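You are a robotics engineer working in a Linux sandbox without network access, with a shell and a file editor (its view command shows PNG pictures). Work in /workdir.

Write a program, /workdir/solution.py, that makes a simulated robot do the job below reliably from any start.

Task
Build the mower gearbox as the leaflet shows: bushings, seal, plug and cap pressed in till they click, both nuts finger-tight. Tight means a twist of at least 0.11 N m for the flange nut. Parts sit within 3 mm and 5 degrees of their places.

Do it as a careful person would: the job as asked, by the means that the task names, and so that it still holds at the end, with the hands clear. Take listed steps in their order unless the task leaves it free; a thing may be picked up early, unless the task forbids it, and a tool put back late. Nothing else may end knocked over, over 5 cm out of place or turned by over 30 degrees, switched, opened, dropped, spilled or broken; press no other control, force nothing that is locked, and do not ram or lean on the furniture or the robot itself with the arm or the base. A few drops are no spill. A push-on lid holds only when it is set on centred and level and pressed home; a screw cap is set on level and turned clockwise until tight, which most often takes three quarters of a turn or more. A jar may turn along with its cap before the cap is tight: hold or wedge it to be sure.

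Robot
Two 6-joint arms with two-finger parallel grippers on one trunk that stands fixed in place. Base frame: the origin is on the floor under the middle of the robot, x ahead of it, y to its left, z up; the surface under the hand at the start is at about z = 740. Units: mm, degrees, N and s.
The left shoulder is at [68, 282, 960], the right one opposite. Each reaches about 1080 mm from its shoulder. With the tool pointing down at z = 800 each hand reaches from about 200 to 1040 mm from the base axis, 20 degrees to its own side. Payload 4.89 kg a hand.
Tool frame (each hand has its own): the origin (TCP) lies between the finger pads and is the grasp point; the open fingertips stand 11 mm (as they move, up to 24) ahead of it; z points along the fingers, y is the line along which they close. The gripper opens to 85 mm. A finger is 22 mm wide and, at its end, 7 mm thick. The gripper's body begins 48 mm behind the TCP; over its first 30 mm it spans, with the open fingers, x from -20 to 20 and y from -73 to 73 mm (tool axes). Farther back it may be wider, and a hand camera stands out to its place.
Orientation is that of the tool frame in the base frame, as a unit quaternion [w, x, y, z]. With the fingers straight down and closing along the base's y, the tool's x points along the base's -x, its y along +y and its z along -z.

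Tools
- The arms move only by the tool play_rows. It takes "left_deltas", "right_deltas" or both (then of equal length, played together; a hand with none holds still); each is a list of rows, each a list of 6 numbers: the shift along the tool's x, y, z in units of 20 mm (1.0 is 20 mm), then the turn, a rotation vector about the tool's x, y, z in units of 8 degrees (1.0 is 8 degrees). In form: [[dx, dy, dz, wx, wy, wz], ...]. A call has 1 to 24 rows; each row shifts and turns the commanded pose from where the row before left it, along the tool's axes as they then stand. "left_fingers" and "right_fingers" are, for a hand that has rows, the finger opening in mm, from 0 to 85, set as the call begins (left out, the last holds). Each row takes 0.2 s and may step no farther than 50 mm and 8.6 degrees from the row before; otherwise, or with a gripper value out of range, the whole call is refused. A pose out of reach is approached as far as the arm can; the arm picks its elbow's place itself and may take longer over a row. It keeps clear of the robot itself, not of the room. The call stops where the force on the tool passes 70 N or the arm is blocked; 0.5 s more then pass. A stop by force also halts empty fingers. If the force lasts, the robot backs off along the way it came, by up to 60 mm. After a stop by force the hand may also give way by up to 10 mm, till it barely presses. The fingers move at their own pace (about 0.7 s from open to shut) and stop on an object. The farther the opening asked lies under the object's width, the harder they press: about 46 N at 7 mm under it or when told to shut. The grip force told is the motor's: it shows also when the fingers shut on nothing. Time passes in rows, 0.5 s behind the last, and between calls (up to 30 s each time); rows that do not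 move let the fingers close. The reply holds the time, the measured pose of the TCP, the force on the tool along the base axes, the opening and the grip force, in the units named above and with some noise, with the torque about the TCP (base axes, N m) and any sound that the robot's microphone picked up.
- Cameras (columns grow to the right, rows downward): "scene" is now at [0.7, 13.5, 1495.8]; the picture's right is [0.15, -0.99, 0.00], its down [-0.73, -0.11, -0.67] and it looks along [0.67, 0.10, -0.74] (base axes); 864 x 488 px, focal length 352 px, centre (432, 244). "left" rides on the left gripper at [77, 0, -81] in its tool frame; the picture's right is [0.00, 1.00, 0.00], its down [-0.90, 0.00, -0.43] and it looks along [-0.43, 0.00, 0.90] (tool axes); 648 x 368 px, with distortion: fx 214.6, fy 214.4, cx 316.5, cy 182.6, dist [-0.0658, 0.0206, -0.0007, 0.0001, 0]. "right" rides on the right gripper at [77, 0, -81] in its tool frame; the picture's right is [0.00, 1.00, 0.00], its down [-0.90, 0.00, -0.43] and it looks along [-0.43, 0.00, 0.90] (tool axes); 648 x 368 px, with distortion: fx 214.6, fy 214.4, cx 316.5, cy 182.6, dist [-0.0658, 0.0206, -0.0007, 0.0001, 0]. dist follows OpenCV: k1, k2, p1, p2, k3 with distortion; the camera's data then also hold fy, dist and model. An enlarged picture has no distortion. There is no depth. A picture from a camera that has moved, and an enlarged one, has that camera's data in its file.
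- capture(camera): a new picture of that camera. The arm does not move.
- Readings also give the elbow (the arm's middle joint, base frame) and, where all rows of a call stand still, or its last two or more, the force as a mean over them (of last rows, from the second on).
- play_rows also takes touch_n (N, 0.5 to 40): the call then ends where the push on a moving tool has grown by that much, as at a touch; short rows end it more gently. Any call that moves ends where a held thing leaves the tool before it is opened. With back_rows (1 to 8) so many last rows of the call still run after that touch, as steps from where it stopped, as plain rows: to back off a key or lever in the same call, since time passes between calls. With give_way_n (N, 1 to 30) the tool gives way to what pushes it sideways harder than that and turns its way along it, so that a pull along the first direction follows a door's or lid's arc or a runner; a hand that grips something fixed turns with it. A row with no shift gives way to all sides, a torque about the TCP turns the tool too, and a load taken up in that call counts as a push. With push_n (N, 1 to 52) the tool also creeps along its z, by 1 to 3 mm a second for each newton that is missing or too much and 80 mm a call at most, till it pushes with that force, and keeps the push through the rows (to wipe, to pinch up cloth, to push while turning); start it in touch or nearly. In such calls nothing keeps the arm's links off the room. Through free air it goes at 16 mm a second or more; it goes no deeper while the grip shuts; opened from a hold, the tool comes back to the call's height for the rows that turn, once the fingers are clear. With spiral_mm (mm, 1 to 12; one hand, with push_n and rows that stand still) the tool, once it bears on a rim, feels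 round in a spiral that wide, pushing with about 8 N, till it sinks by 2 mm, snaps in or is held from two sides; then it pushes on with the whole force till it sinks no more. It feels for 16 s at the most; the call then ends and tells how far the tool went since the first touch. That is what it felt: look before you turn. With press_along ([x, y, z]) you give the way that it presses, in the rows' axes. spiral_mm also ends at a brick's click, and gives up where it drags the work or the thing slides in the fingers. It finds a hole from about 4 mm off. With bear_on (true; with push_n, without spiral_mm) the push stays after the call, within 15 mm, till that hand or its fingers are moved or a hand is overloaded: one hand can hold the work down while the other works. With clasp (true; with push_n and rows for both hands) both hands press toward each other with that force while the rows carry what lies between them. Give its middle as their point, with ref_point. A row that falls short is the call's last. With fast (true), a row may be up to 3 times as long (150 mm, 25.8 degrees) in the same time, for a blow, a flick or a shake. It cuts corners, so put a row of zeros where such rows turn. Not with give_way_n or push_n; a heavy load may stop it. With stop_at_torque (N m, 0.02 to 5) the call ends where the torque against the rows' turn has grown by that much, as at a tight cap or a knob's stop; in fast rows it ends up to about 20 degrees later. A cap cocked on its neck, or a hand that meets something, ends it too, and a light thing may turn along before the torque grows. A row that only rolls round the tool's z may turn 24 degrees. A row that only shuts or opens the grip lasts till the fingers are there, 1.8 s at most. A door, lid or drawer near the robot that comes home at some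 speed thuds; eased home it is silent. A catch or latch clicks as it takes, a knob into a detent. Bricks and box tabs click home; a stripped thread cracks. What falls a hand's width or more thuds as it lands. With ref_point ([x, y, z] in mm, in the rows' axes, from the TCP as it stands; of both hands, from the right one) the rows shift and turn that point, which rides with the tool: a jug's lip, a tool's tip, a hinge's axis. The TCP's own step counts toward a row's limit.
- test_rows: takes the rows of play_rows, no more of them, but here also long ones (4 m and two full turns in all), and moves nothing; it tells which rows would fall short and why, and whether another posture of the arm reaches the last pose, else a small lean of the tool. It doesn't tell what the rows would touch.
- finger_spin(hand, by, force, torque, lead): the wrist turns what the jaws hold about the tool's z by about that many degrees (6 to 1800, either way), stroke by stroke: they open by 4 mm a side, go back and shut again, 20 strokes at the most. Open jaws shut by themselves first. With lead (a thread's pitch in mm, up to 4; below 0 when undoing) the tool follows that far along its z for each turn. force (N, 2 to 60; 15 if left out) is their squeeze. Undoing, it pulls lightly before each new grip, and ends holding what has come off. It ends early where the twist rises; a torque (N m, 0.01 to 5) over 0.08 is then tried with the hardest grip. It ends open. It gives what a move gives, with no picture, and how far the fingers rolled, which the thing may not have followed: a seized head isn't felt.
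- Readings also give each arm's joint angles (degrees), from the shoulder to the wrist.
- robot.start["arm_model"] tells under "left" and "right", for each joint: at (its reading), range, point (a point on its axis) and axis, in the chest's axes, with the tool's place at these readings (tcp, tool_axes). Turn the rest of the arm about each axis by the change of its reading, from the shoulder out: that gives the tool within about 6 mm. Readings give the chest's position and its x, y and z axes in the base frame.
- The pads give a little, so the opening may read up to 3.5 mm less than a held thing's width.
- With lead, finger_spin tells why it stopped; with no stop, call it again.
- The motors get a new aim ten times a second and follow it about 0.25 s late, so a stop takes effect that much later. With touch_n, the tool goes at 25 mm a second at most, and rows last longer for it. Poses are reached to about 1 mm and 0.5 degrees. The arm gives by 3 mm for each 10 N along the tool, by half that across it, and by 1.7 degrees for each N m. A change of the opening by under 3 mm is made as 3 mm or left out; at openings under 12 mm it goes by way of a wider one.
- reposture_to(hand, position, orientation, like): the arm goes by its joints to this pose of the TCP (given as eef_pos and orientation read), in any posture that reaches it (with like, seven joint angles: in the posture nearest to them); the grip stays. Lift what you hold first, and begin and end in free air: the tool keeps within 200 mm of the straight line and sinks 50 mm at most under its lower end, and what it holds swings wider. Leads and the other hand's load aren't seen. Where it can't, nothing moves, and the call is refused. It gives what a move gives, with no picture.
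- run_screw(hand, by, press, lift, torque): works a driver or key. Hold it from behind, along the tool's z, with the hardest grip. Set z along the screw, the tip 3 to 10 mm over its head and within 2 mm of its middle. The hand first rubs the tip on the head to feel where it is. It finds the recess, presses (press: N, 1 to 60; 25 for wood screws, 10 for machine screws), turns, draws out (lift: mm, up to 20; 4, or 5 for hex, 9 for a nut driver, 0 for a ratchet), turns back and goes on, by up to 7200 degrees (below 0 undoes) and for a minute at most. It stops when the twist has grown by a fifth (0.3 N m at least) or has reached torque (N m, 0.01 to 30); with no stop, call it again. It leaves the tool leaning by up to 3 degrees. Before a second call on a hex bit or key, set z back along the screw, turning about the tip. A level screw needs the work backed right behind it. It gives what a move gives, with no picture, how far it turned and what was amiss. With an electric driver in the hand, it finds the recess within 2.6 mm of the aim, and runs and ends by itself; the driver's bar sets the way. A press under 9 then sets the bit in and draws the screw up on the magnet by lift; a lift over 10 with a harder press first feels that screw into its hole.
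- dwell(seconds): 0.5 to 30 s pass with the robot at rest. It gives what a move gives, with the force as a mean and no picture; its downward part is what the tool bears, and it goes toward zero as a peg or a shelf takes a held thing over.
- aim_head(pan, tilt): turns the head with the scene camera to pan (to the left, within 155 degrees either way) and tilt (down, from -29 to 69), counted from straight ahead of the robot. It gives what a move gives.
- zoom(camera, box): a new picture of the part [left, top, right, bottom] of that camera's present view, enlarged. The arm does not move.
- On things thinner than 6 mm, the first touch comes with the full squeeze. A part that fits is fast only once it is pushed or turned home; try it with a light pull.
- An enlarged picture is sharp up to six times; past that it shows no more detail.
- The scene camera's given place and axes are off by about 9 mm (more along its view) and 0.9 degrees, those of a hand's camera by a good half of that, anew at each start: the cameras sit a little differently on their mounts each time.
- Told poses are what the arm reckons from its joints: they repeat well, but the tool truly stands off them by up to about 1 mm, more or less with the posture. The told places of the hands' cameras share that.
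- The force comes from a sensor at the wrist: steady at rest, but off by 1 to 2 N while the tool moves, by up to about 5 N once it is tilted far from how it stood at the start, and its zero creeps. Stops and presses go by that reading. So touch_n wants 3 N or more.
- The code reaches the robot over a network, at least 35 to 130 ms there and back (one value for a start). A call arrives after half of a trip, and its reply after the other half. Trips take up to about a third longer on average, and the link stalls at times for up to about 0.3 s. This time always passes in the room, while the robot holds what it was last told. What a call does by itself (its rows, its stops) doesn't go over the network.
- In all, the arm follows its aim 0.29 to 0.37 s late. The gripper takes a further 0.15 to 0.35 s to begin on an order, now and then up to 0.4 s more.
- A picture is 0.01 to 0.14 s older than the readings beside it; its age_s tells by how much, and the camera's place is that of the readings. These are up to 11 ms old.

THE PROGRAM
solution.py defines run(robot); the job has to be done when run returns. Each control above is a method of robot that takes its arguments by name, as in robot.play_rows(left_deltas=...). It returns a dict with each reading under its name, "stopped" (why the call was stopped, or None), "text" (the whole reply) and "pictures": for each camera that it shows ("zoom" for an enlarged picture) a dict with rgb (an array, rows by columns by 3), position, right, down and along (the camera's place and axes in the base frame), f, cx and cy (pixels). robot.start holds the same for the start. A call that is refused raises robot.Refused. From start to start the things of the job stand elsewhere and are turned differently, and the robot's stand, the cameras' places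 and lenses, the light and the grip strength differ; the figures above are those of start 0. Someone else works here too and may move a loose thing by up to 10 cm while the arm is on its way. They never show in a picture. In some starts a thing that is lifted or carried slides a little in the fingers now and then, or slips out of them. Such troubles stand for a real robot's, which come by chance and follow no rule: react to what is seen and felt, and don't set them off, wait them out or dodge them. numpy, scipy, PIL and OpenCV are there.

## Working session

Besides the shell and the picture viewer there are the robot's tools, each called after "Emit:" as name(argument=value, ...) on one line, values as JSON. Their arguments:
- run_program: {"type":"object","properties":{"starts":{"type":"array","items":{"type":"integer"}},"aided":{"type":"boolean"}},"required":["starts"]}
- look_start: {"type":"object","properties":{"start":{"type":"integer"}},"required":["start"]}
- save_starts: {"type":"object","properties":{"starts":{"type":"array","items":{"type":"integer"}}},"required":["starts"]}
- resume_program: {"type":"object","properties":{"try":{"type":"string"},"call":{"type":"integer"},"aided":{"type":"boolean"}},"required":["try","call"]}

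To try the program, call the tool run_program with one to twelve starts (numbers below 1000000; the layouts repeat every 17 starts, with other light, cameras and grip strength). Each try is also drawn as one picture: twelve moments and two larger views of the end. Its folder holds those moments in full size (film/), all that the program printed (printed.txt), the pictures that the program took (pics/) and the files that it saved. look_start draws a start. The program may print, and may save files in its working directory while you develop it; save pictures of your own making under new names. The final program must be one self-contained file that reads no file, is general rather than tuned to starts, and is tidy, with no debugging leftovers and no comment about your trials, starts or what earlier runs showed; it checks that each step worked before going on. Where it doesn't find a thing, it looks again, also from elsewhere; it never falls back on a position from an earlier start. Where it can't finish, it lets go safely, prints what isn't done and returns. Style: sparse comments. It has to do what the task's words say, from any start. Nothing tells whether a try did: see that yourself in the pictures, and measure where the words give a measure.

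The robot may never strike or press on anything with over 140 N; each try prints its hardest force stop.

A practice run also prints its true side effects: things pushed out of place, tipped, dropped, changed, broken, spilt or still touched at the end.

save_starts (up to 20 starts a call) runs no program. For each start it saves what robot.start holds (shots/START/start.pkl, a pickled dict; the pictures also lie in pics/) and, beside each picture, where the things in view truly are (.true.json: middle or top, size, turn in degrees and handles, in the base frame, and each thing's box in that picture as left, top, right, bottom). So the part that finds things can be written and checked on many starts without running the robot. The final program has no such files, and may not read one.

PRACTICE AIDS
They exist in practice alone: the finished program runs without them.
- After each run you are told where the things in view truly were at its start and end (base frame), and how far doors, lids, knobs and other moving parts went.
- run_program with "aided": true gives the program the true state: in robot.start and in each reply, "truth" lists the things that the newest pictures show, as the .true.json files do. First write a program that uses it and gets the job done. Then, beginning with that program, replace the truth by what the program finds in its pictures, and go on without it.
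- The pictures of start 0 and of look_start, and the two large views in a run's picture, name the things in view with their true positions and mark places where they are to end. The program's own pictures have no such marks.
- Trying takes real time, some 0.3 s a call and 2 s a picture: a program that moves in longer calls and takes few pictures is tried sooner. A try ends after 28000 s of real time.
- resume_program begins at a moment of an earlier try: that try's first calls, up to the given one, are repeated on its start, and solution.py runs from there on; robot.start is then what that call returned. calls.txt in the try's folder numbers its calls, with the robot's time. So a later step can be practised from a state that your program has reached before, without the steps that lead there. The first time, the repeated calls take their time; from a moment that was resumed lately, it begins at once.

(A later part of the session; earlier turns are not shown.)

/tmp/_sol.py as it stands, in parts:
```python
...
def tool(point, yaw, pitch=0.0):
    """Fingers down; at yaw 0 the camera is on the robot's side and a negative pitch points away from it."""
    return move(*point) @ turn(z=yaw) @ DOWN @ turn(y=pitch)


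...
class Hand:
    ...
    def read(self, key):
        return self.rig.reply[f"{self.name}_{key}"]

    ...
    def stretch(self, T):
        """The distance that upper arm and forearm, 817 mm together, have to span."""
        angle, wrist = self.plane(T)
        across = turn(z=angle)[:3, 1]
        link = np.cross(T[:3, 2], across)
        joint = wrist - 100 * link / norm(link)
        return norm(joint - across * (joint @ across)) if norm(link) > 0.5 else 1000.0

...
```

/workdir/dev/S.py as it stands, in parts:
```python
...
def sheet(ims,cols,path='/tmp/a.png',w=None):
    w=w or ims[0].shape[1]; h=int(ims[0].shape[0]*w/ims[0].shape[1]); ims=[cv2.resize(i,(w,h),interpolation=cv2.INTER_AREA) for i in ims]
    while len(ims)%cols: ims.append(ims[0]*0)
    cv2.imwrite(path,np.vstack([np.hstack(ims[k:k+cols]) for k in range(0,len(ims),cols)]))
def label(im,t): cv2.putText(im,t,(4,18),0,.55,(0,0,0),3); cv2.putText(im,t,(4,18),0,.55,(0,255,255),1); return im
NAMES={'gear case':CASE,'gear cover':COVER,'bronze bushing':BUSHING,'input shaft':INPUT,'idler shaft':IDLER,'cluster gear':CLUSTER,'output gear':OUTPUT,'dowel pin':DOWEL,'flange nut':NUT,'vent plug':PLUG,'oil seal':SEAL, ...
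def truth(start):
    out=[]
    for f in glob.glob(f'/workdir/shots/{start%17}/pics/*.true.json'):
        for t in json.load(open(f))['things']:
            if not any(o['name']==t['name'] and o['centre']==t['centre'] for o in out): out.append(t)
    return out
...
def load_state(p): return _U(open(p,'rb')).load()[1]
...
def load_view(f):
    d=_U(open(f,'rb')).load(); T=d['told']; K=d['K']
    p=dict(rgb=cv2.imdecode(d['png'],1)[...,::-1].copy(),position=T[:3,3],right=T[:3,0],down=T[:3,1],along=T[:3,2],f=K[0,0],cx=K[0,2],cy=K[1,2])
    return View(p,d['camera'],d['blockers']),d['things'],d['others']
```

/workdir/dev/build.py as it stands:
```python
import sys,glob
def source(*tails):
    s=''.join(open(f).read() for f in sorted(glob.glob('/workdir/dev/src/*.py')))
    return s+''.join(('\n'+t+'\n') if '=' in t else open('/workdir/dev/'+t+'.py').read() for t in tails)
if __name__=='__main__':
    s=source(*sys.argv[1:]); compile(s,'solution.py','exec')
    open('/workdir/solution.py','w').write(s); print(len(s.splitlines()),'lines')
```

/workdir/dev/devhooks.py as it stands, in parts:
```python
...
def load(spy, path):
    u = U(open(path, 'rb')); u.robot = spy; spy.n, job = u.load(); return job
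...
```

View /tmp/a.png

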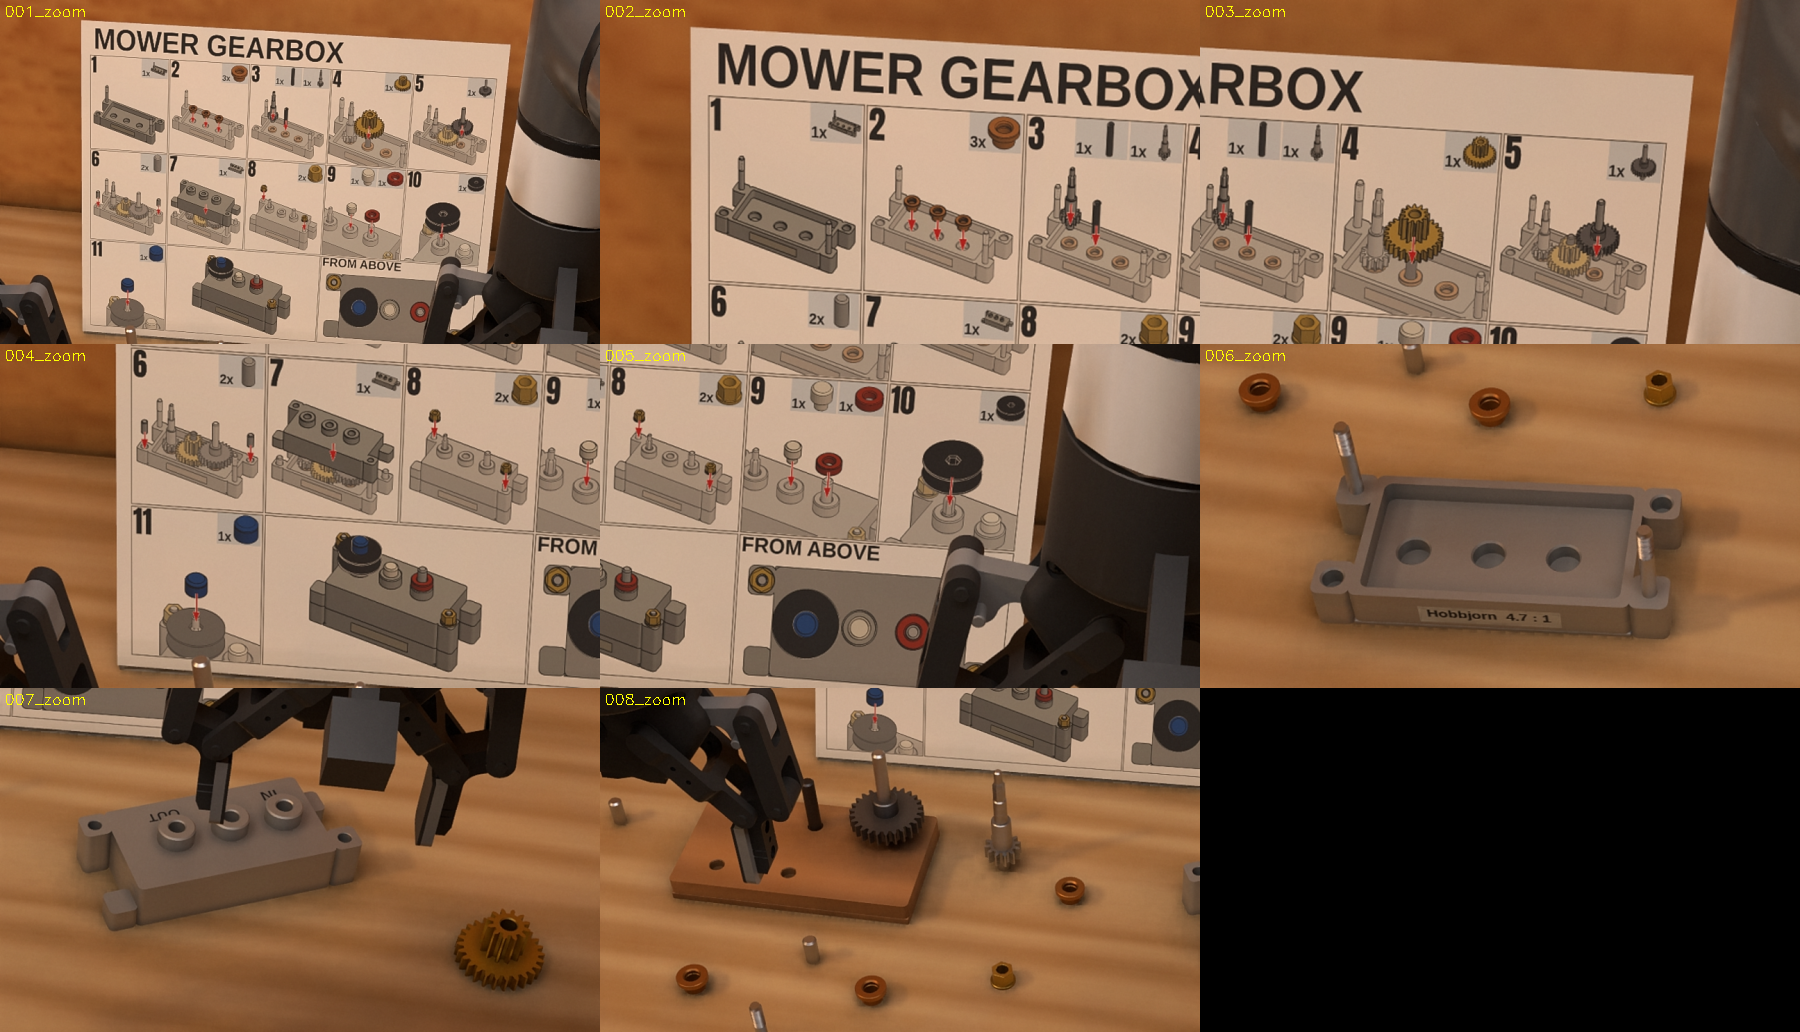

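View /tmp/b.png

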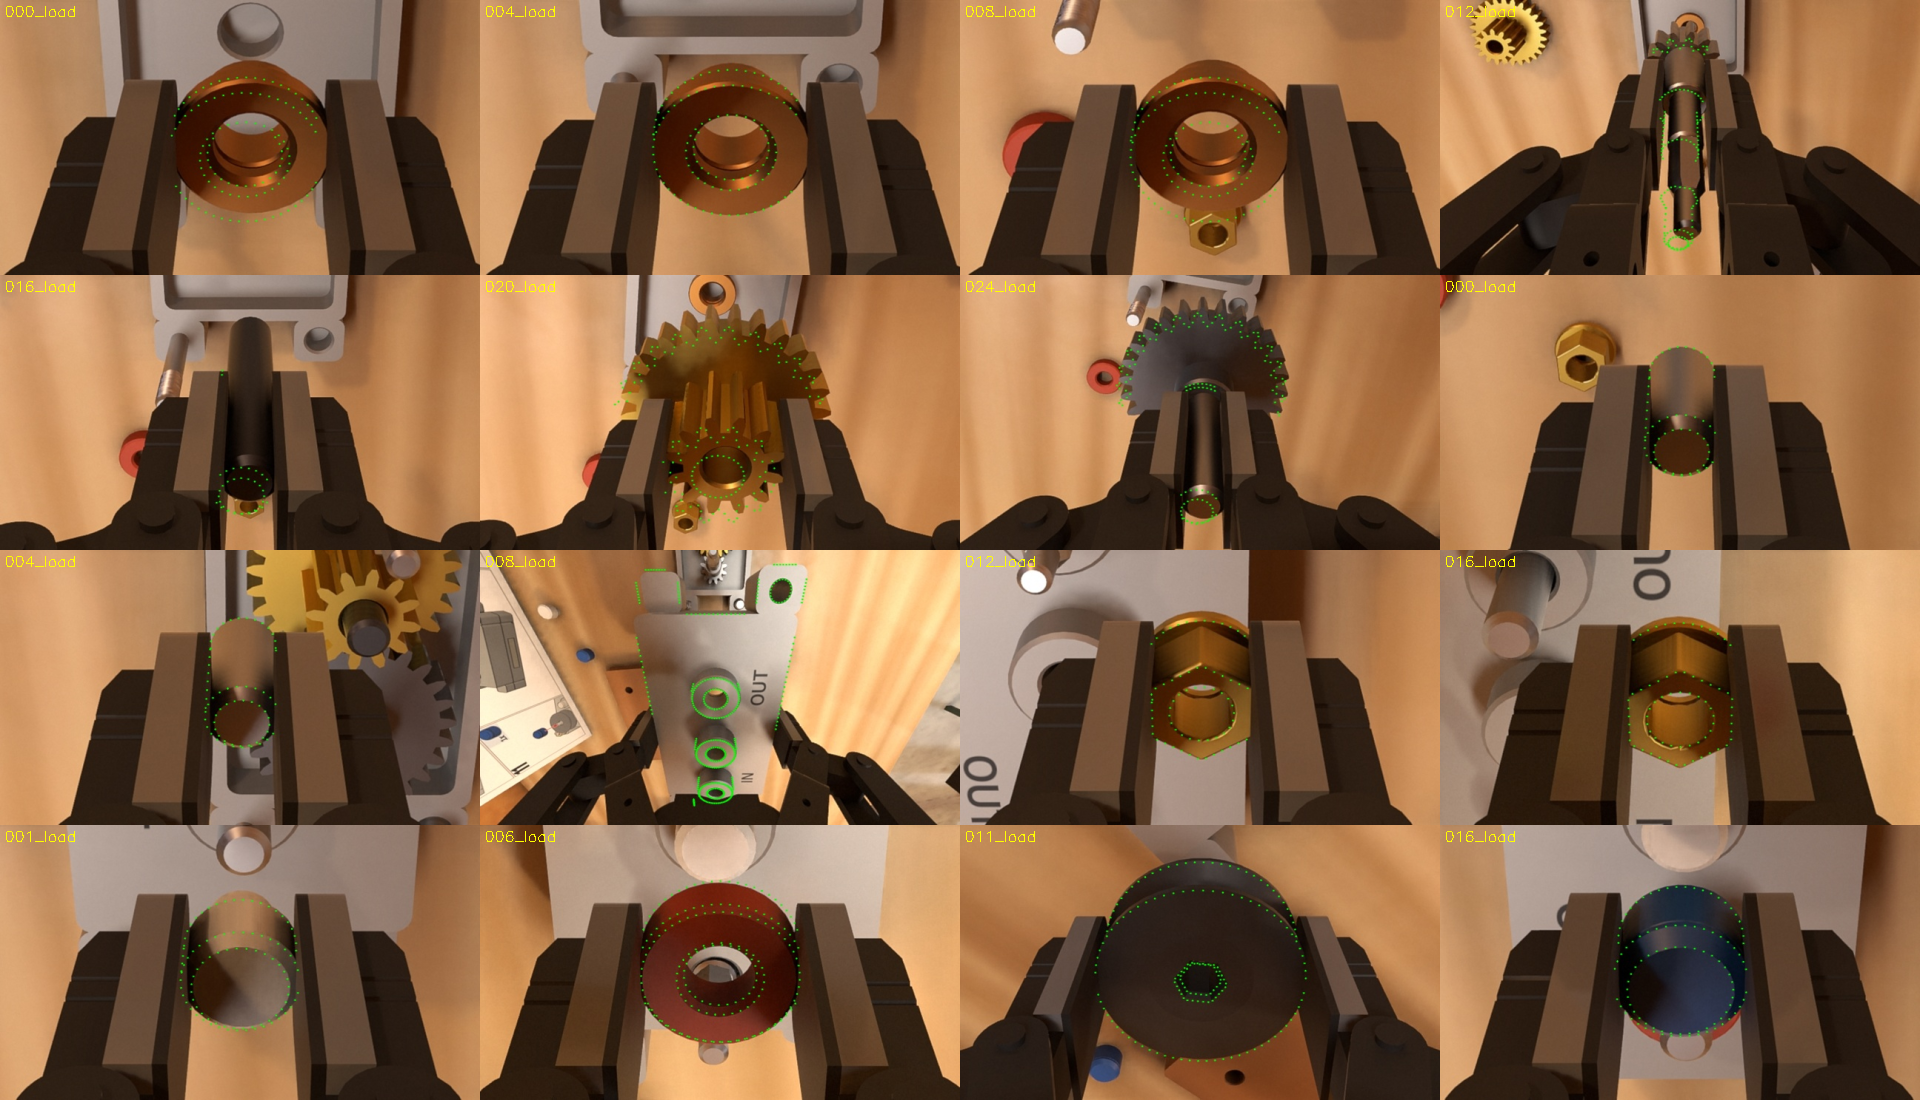

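```bash
cd /workdir && for d in runs/009_* runs/010_* runs/011_* runs/013* runs/014*; do echo $d $(stat -c %y $d/pics/001_zoom.png 2>/dev/null| cut -c12-19) $(ls -t $d/pics/*.png | head -1 | xargs stat -c %y | cut -c12-19) $(stat -c %y $d/calls.txt | cut -c12-19) $(tail -1 $d/calls.txt | cut -c1-60); done; ls runs/014_start7; cut -c1-300 runs/014_start7/log.txt | grep -v " view " | sed -n 1,75p
```

```text
runs/009_start0 00:00:00 00:00:00 49 56.9 s zoom
runs/009_start1 00:00:00 00:00:00 49 53.7 s zoom
runs/009_start10 00:00:00 00:00:00 49 59.2 s zoom
runs/009_start12 00:00:00 00:00:00 49 62.6 s zoom
runs/009_start2 00:00:00 00:00:00 49 56.8 s zoom
runs/009_start3 00:00:00 00:00:00 49 55.4 s zoom
runs/009_start4 00:00:00 00:00:00 49 54.4 s zoom
runs/009_start8 00:00:00 00:00:00 49 64.3 s zoom
runs/010_start5 00:00:00 00:00:00 25 21.1 s zoom
runs/010_start7 00:00:00 00:00:00 25 20.6 s zoom
runs/011_start5 00:00:00 00:00:00 47 56.9 s zoom
runs/011_start7 00:00:00 00:00:00 61 94.3 s play_rows
runs/013_start7 00:00:00 00:00:00 162 274.1 s zoom
runs/014_start7 00:00:00 00:00:00 234 575.6 s zoom
calls.txt
film
film.png
log.txt
pics
printed.txt
solution.py
state_10.pkl
state_11.pkl
state_12.pkl
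state_7.pkl
state_8.pkl
state_9.pkl
v
=== state 7 at call 162
      plan dowel pin left 15.50 0.00 28
#163 t=277.7 r=9  left=13 left_fingers=28.0 [679.6, 303.1, 908.2] F[0.0, -0.2, 0.0] w28.1 
      inspect dowel pin 0.94 [-0.12 -1.38 -0.7 ] 0.81
#165 t=280.9 r=17  left=11 [604.1, 302.6, 776.4] F[0.2, -0.4, 0.5] w28.1 
#166 t=282.5 r=22  left=2 left_fingers=0.0 [604.1, 302.6, 776.4] F[0.3, -0.2, 0.6] w9.6 
      gripped 9.60 42.70 [ 0.08 -0.28  0.66] [-0.22 -0.02 -1.   -0.11  0.    0.11]
#167 t=287.0 r=37  left=18 [654.5, -38.8, 894.6] F[0.4, 0.2, 0.3] w9.6 
      load 0.78 [ 0.37  0.19 -0.54 -0.   -0.   -0.  ] 0.79 [ 0.32  0.08 -0.42 -0.41 -0.1   0.  ] hold [-0.14  0.17 38.44] [0.4 0.2 0.3]
      case 0.94 [ 1.27 -1.01 -0.09 -0.    0.    0.04] [635.44  75.44 738.82]
#170 t=289.7 r=46  left=8 [657.1, -4.3, 805.3] F[0.0, -0.1, 0.4] w9.6 
      over [  0.18   0.44 -15.04   0.11  -0.16  -0.23]
#171 t=292.0 r=57  touch_n=8 left=9 [657.2, -4.6, 789.7] F[-0.3, -0.9, 2.1] w9.6 stopped in row 8 (left hand): TOUCH
      lower -0.56 [0.09, -0.05, 0.02] [-0.11  0.54  0.56  0.11 -0.16 -0.23]
#172 t=293.3 r=62  left=2 left_fingers=18.6 [657.2, -4.5, 789.7] F[-0.5, -0.4, 1.0] w18.3 
#173 t=295.7 r=67  left=8 [654.0, -39.5, 895.5] F[0.3, 0.4, 0.5] w18.3 
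      case 0.92 [-0.07 -0.03 -0.12 -0.    0.    0.02] [635.41  75.5  738.7 ]
      verify 0.94 [-0.01  0.15  0.31 -0.05 -0.01  0.23] 0.00
=== state 8 at call 175
      plan dowel pin left 13.36 345.00 28
#176 t=299.6 r=77  left=12 left_fingers=28.0 [812.8, 55.6, 907.1] F[-0.1, -0.3, -0.2] w27.5 
      inspect dowel pin 0.95 [-1.16 -0.26 -0.35] 0.66
#178 t=302.7 r=83  left=11 [738.1, 74.2, 775.7] F[0.5, -0.4, 0.8] w27.5 
#179 t=304.5 r=87  left=2 left_fingers=0.0 [738.1, 74.2, 775.7] F[0.2, -0.1, 0.7] w9.9 
      gripped 9.90 43.20 [ 0.27 -0.21  0.84] [ 0.58 -0.71 -0.31  0.24  0.08 -0.18]
#180 t=308.6 r=97  left=16 [611.2, 120.7, 893.4] F[0.8, -0.4, 0.4] w9.9 
      load 0.73 [-0.06  0.28 -0.76  0.   -0.    0.  ] 0.71 [-0.07  0.36 -0.66  0.19 -0.2   0.  ] hold [-0.5   0.31 37.96] [ 0.8 -0.4  0.4]
      case 0.89 [ 0.1  -0.05 -0.54 -0.    0.   -0.03] [635.35  75.41 738.16]
#183 t=311.5 r=106  left=9 [614.4, 156.1, 804.3] F[0.1, -0.3, 0.1] w9.9 
      over [  0.26   0.54 -15.18  -0.07   0.07  -0.11]
#184 t=313.7 r=115  touch_n=8 left=9 [613.9, 155.9, 789.9] F[0.3, 0.1, 2.0] w9.9 stopped in row 8 (left hand): TOUCH
      lower 0.78 [-0.05, 0.01, 0.01] [-0.    0.11 -0.78 -0.07  0.07 -0.11]
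#185 t=315.3 r=120  left=2 left_fingers=18.9 [613.9, 155.9, 789.9] F[0.3, 0.3, 0.9] w18.3 
#186 t=317.7 r=124  left=8 [610.7, 120.8, 893.9] F[0.0, 0.4, -0.3] w18.3 
      case 0.88 [-0.08  0.29 -0.05  0.    0.   -0.  ] [635.64  75.46 738.11]
      verify 0.93 [ 0.06 -0.03  1.09  0.01  0.02 15.11] 15.00
=== state 9 at call 188
      plan cover right 13.41 5.61 85
#189 t=321.7 r=134  left=14 [400.1, 519.6, 1010.4] F[0.3, -0.6, 0.5] w18.3 
#190 t=325.9 r=141  right=13 right_fingers=85.0 [850.1, -236.9, 932.6] F[0.3, -0.2, 0.1] w85.3 
      inspect cover 0.92 [ 5.61  0.72 -1.34] 0
#192 t=330.0 r=149  right=11 [806.1, -240.6, 768.2] F[0.1, -0.1, -0.4] w85.3 
#193 t=331.8 r=154  right=2 right_fingers=66.0 [806.0, -240.5, 768.3] F[0.2, -0.7, -0.1] w76.0 
      gripped 76.00 40.10 [-0.01 -0.33  0.21] [-0.07  0.74 -0.87  0.11  0.12  0.24]
#194 t=336.1 r=166  right=18 [646.6, 225.1, 884.4] F[0.3, -0.4, -3.6] w76.0 
      load 0.70 [ 0.39  0.31  0.39  0.   -0.    0.12] 0.70 [ 0.44  0.34  0.37  0.03 -0.1   0.13] hold [ 0.39 -0.29 29.6 ] [ 0.3 -0.4 -3.6]
      case 0.89 [-0.53  0.15  0.58  0.   -0.    0.15] [635.83  75.97 738.69]
#197 t=339.2 r=178  right=9 [636.5, 75.8, 843.4] F[0.2, 0.0, -3.0] w76.0 
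      over [  0.67  -1.12 -51.1    0.06   0.04   0.06]
#198 t=343.9 r=206  touch_n=8 right=21 [635.1, 76.1, 792.5] F[0.7, 0.2, -1.7] w76.0 stopped in row 20 (right hand): TOUCH
      lower 0.21 [0.15, 0.1, 0.04] [ 0.38  0.4  -0.21  0.05 -0.13  0.06]
#199 t=345.5 r=212  right=2 right_fingers=85.0 [635.1, 76.2, 792.5] F[0.2, 0.1, 0.0] w85.3 
#200 t=347.6 r=216  right=7 [637.5, 111.0, 885.9] F[0.3, -0.7, -0.2] w85.3 
      case 0.80 [ 0.36  0.03 -0.29 -0.   -0.   -0.02] [635.44  75.32 762.61]
      verify 0.85 [ 0.28 -0.47  0.1   0.08 -0.14 -0.03] 0.00
=== state 10 at call 202
      plan flange nut left 13.32 330.00 31.50
#203 t=352.3 r=225  right=17 [398.7, -519.6, 1009.4] F[0.2, -0.2, -0.1] w85.3 
#204 t=356.8 r=232  left=18 left_fingers=31.5 [686.1, -137.2, 895.6] F[-0.3, 0.2, 0.8] w31.6 
      inspect flange nut 0.93 [-1.11 -0.67 -0.32] 0.97
#206 t=360.2 r=238  left=12 [620.0, -99.7, 765.8] F[0.3, -0.2, 0.6] w31.6 
#207 t=362.0 r=242  left=2 left_fingers=3.5 [620.0, -99.7, 765.9] F[0.2, -0.5, 1.0] w13.9 
      gripped 13.90 42.10 [ 0.27 -0.35  1.02] [-0.11  0.03  0.12 -0.08  0.14  0.09]
#208 t=366.2 r=254  left=16 [666.5, 116.5, 883.9] F[0.4, -0.8, 0.3] w13.9 
      load 0.75 [ 1.14 -1.48 -2.73 -0.   -0.    0.08] 0.76 [ 1.18 -1.58 -2.7  -1.06 -0.49 -0.38] hold [-1.81  0.24 30.11] [ 0.4 -0.8  0.3]
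      case 0.71 [ 0.15 -0.77  0.37 -0.    0.    0.12] [635.06  75.52 762.78]
#211 t=368.6 r=261  left=6 [668.3, 152.8, 844.0] F[0.7, -0.3, 0.8] w13.9 
      over [ -0.05  -0.61 -18.11   0.    -0.06   0.21]
#212 t=370.3 r=269  touch_n=6 left=10 [669.3, 153.0, 837.3] F[-0.1, -0.8, 2.0] w13.9 stopped in row 6 (left hand): TOUCH
      lower 11.41 [0.1, -0.04, 0.0] [  0.21   0.36 -11.41  -0.16  -0.05   0.21]
#213 t=389.1 r=334 finger_spin hand=left by=1800 force=20 torque=0.2 lead=1.2 [667.7, 153.1, 840.8] F[1.0, -0.2, 0.9] w0.0 fingers rolled: 60.0 | strokes: 1 | stopped: the grip shut on nothing
      spin 14.91
#214 t=390.6 r=339  left=2 left_fingers=9.0 [667.7, 153.1, 840.9] F[1.0, -0.5, 1.2] w9.9 
#215 t=395.4 r=351  left=20 [666.2, 118.5, 886.8] F[0.4, 0.1, 0.2] w9.9 
      case 0.73 [ 0.3   0.63 -0.02 -0.    0.   -0.51] [635.67  75.17 762.76]
```

```bash
cd /workdir && cat > /tmp/t6.py <<'E'
exec(open('/workdir/dev/S.py').read())
ims=[]
for f in ['014_start7/v/012_load','014_start7/v/016_load','013_start7/v/012_load','014_start7/v/019_verify','013_start7/v/015_verify','017_start7/v/013_case']:
    v,th,ot=load_view('runs/'+f+'.pkl'); print(f,v.rgb.shape,v.K[0,0])
    im=np.clip((v.rgb[...,::-1]/255.)**0.7*255,0,255).astype('u1').copy()
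    ims.append(label(im,f))
sheet(ims,2,w=900)
E
python3 /tmp/t6.py
```

```text
014_start7/v/012_load (372, 648, 3) 1273.2
014_start7/v/016_load (372, 648, 3) 1274.3
013_start7/v/012_load (372, 648, 3) 514.1
014_start7/v/019_verify (372, 648, 3) 1272.3
013_start7/v/015_verify (372, 648, 3) 1269.3
017_start7/v/013_case (372, 648, 3) 268.3
```

View /tmp/a.png

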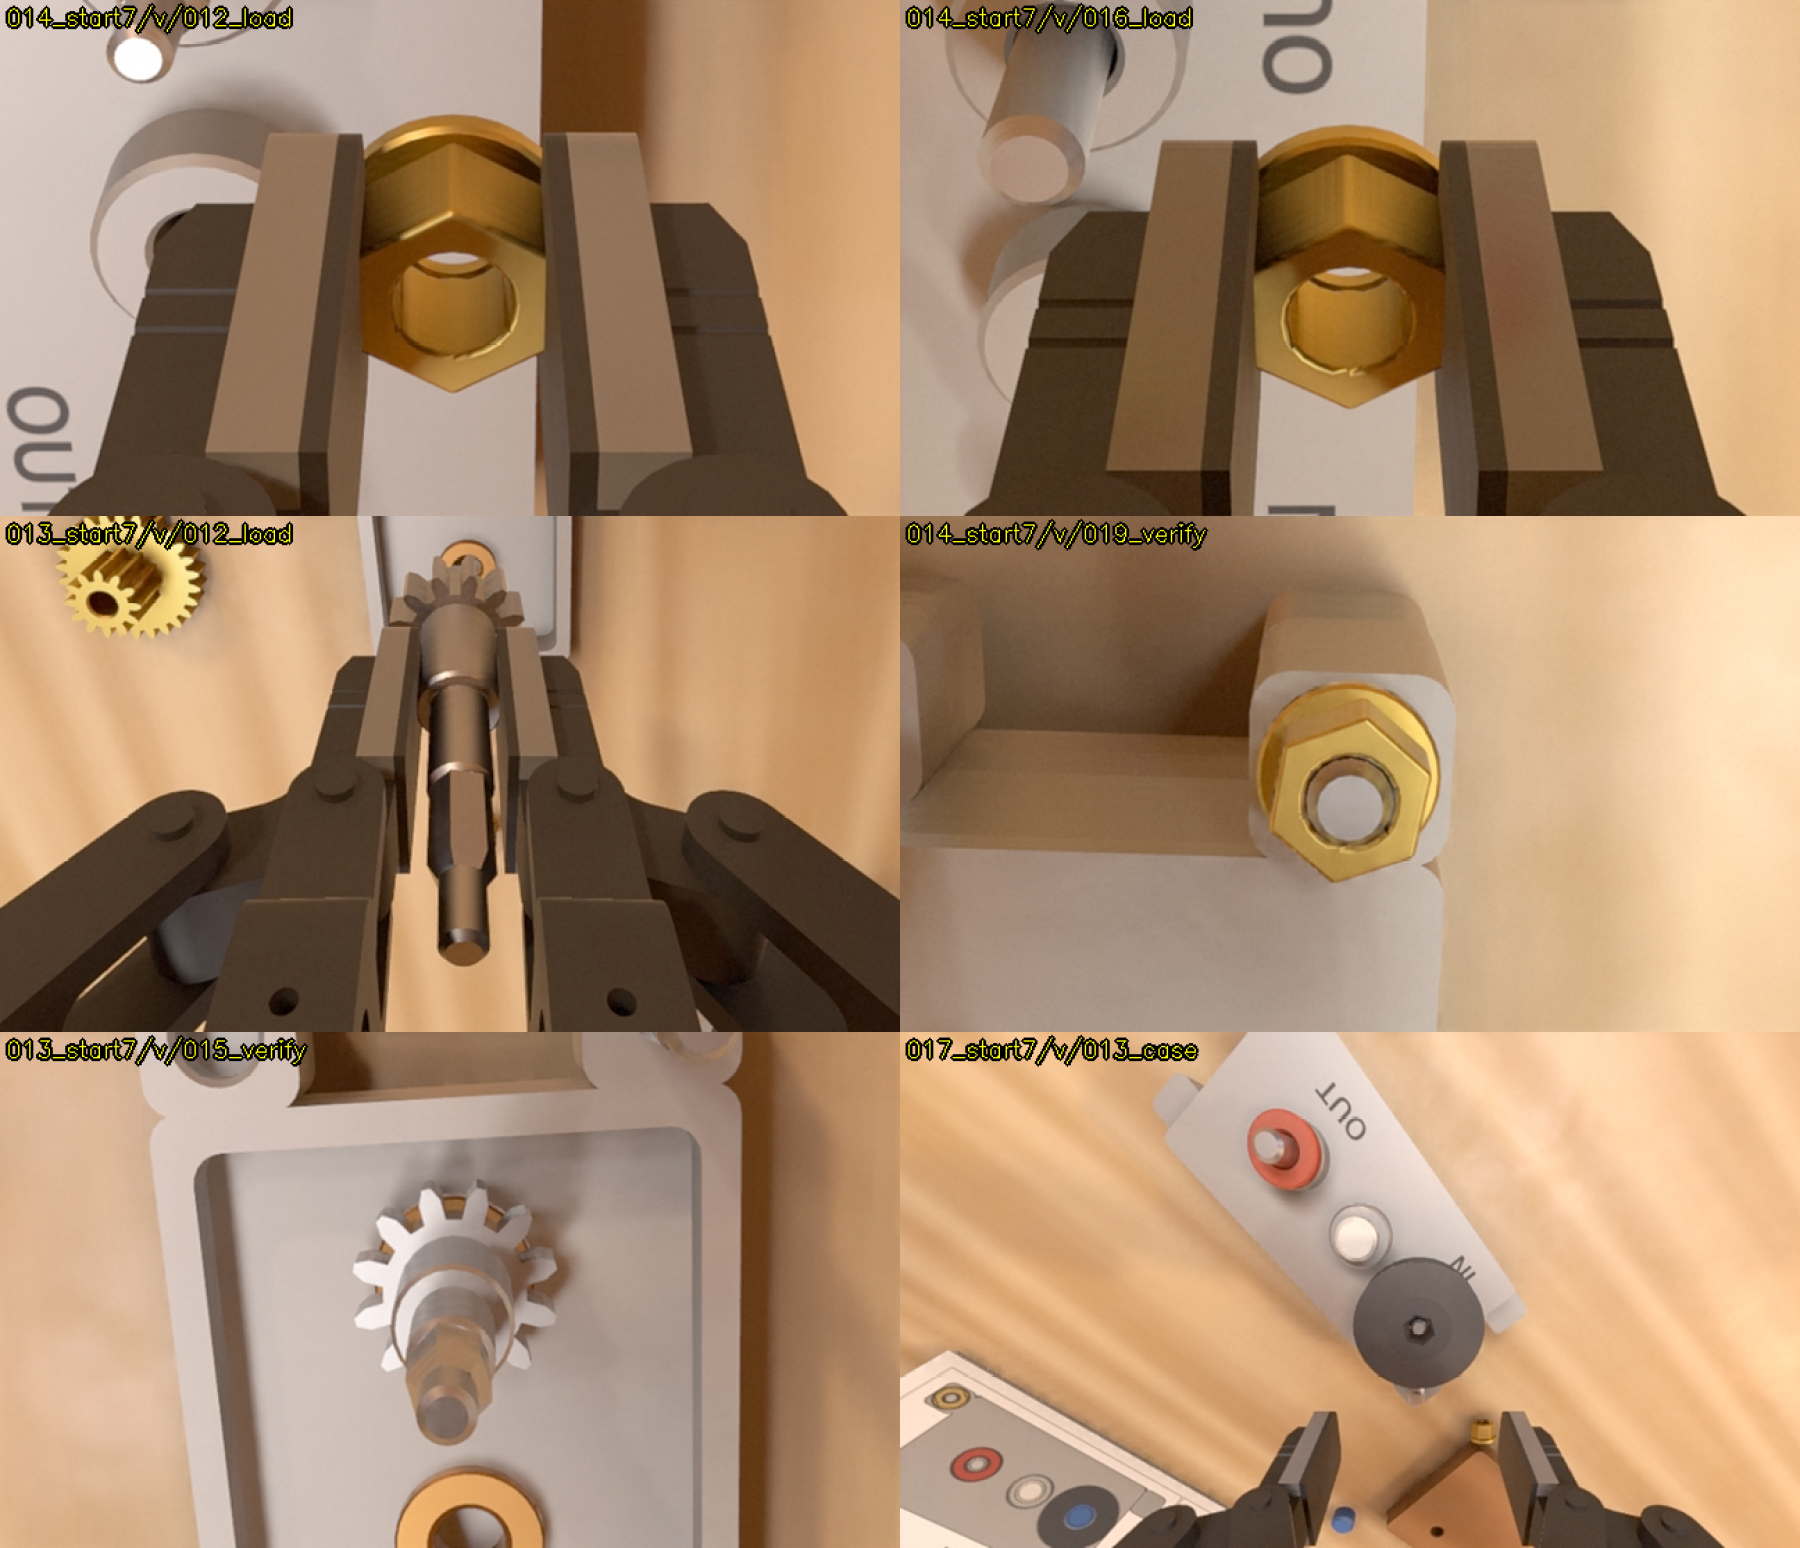

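```bash
cd /workdir && cat runs/009_start0/printed.txt runs/009_start12/printed.txt | cut -c1-200 | head -20; for d in runs/009_* runs/01[0-7]_*; do echo $d $(stat -c '%z %w' $d/printed.txt | cut -c12-19,48-55) $(stat -c '%z' $d | cut -c12-19); done; head -3 runs/011_start5/log.txt | cut -c1-200; tail -1 runs/011_start5/log.txt | cut -c1-100;  tail -1 runs/011_start7/log.txt | cut -c1-100
```

```text
case 0.45 [578. 249. 740.] -84 0.3
cover 0.58 [812. -15. 740.] 116 0.7
case 0.28 [695.  69. 740.] 80 0.3
cover 0.44 [ 923. -219.  740.] 132 0.6
runs/009_start0 00:19:1700:18:16 00:20:45
runs/009_start1 00:19:5400:19:07 00:21:10
runs/009_start10 00:20:0000:19:08 00:21:23
runs/009_start12 00:19:2500:18:14 00:20:51
runs/009_start2 00:19:1400:18:14 00:20:40
runs/009_start3 00:19:1900:18:15 00:20:40
runs/009_start4 00:19:5400:19:07 00:21:15
runs/009_start8 00:20:0200:19:08 00:21:29
runs/010_start5 00:34:3900:33:25 00:34:53
runs/010_start7 00:34:3900:33:25 00:34:53
runs/011_start5 00:41:4900:38:59 00:42:06
runs/011_start7 00:44:2300:38:58 00:45:15
runs/012_start7 00:49:1900:49:19 00:54:17
runs/013_start7 00:59:0000:59:00 01:15:53
runs/014_start7 01:19:2701:19:27 01:54:08
runs/015_start7 02:19:2801:55:56 02:19:58
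runs/016_start7 02:27:3602:22:53 02:30:04
runs/017_start7 02:30:5802:30:58 02:41:45
#1 t=2.6 real=7 play_rows {'left_deltas': 9, 'right_deltas': 9}  {"left joints allow a turn about the tool's z of": [130.0, -210.0], "right joints allow a turn about the tool's z of": [210.0, -130.0]}
#2 t=5.6 real=14 play_rows {'left_deltas': 11, 'right_deltas': 11}  {"left joints allow a turn about the tool's z of": [150.0, -190.0], "right joints allow a turn about the tool's z of": [140.0, -200.
#3 zoom left
      TROUBLE the bushing is out of reach
      TROUBLE a move ended early: ['left']
```

```bash
cd /workdir && cat > /tmp/t7.py <<'E'
exec(open('/workdir/dev/S.py').read())
job=load_state('runs/013_start7/state_0.pkl')
L,R=job.hands
print(L.shoulder,R.shoulder)
for s in (0,7,10): 
    st=pickle.load(open(f'shots/{s}/start.pkl','rb')); print(s,st['chest position'],st['chest axes'][0],st['arm_model']['left']['point'],st['arm_model']['left']['range'] if s==0 else '')
for z in (770,800,850,900,950): print(z,[round(L.stretch(tool((68+r,282,z),0))) for r in (780,800,820,840,860,880,900,912)])
print(L.stretch(tool((977,356,800),0)))
for s in range(17):
    tr=truth(s); print(s,len(tr),sorted(set(round(t['centre'][2]-t['size'][2]/2) for t in tr)), [t['name'] for t in tr if t['name'] not in NAMES])
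E
python3 /tmp/t7.py; cat dev/tail_x.py | head -45
```

```text
[ 60.1 420.  959.9] [  60.1 -420.   959.9]
0 [0.1, -0.0, 960.0] [1.0, -0.0002, 0.0] [[60.0, 420.0, 0.0], [68.4, 282.3, 0.0], [68.4, 282.3, 0.0], [40.6, 411.8, 424.5], [409.9, 434.3, 294.9], [417.6, 307.5, 294.9], [517.4, 313.6, 194.9]] [[-170.0, 170.0], [-95.0, 112.0], [0.0, 0.0], [2.0, 164.0], [-66.0, 273.0], [-170.0, 170.0], [-175.0, 175.0]]
7 [0.1, 0.0, 959.9] [1.0, -0.0002, 0.0] [[60.0, 420.0, 0.0], [92.2, 285.8, 0.0], [92.2, 285.8, 0.0], [99.2, 422.2, 423.2], [477.6, 512.9, 376.1], [507.2, 389.4, 376.1], [604.3, 412.7, 275.9]] 
10 [-0.0, -0.0, 960.0] [1.0, -0.0002, 0.0] [[60.0, 420.0, 0.0], [24.9, 286.5, 0.0], [24.9, 286.5, 0.0], [106.4, 400.6, 422.1], [474.1, 303.9, 326.6], [441.9, 181.1, 326.6], [538.7, 155.8, 226.7]] 
770 [692, 712, 732, 751, 771, 791, 811, 823]
800 [695, 714, 734, 754, 774, 794, 814, 826]
850 [702, 722, 742, 761, 781, 801, 820, 832]
900 [713, 733, 752, 771, 791, 810, 830, 841]
950 [728, 747, 766, 785, 804, 823, 842, 854]
814.4630787813724
0 16 [740, 746] []
1 16 [740, 746] []
2 16 [740, 746] []
3 16 [740, 746] []
4 16 [740, 746] []
5 16 [740, 746] []
6 16 [740, 746] []
7 16 [740, 746] []
8 16 [740, 746] []
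9 16 [740, 746] []
10 16 [740, 746] []
11 16 [740, 746] []
12 16 [740, 746] []
13 16 [740, 746] []
14 16 [740, 746] []
15 16 [740, 746] []
16 16 [740, 746] []
def run(robot):
    spy = Spy(robot); job = load(spy, '/workdir/runs/011_start7/state_0.pkl')
    hand = job.hands[0]; rig = job.rig
    job.travel(hand, tool((600, 380, 900), 20))
    hand.go((tool((600, 380, 860), 20), 20))
    T0 = hand.pose; cmd = np.eye(4)
    def step(rows, tag):
        nonlocal cmd
        for r in rows: cmd = cmd @ screw(r)
        rig.play({hand: [(np.array(r) / [20, 20, 20, 8, 8, 8]).tolist() for r in rows]})
        note(tag, 'cmd', gap(np.eye(4), cmd), 'err', gap(T0 @ cmd, hand.pose))
    Z = [0] * 6
    step([Z], 'still')
    for k in range(4): step([[0.3, 0, 0, 0, 0, 0]], 'x.3')
    step([[0, 0.6, 0, 0, 0, 0], Z, Z], 'y.6')
    step([[0, 0.6, 0, 0, 0, 0], Z, Z], 'y.6')
    step([[0, 0, 6, 0, 0, 0]] * 2, 'z6x2')
    step([Z, Z], 'still')
    step([[0, 0, -3, 0, 0, 0]] * 4, 'z-3x4')
    step([[0.5, 0, 10, 0, 0, 0]], 'z10')
    step([[0, 0, -1, 0, 0, 0]] * 10, 'z-1x10')
    step([[30, 0, 0, 0, 0, 0]] * 2, 'x60')
    step([Z, Z], 'still')
    step([[-30, 0, 0, 0, 0, 0]] * 2, 'x-60')
    step([[0, 0, 4, 0, 0, 0]], 'z4')
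    step([[0, 30, 0, 0, 0, 7]] * 2, 'y60')
    step([[0, 0, 4, 0, 0, 0]], 'z4')
    step([[0, -30, 0, 0, 0, -7]] * 2, 'y-60')
    step([[0, 0, 0, 0, 0, 0.3]], 'rz.3'); step([[0, 0, 0, 0, 0, 0.3]], 'rz.3'); step([[0, 0, 0, 0, 0, 2]], 'rz2')
    hand.aim = hand.pose
    hand.grip(0)
    goal = tool((600, 380, 740 + 24), 20)
    hand.go((above(goal, 8), 12))
    rig.play({hand: hand.rows([(above(goal, -6), 4)])}, touch_n=6); note('touch', hand.pose[2, 3])
    rig.play({hand: [STILL] * 2})
    rig.play({hand: [STILL] * 10}, push_n=45)
    rig.play({hand: [STILL] * 2})
    for k in range(5): rig.play({hand: [[0, 0, -0.2, 0, 0, 0]] + [STILL]})
    rig.play({hand: [[0, 0, .2, 0, 0, 0]] * 8}, touch_n=40)
    rig.play({hand: [STILL] * 2})
    for k in range(3): rig.play({hand: [[0, 0, -0.3, 0, 0, 0]] + [STILL]})
    rig.play({hand: [[0, 0, -1, 0, 0, 0]] * 2})
```

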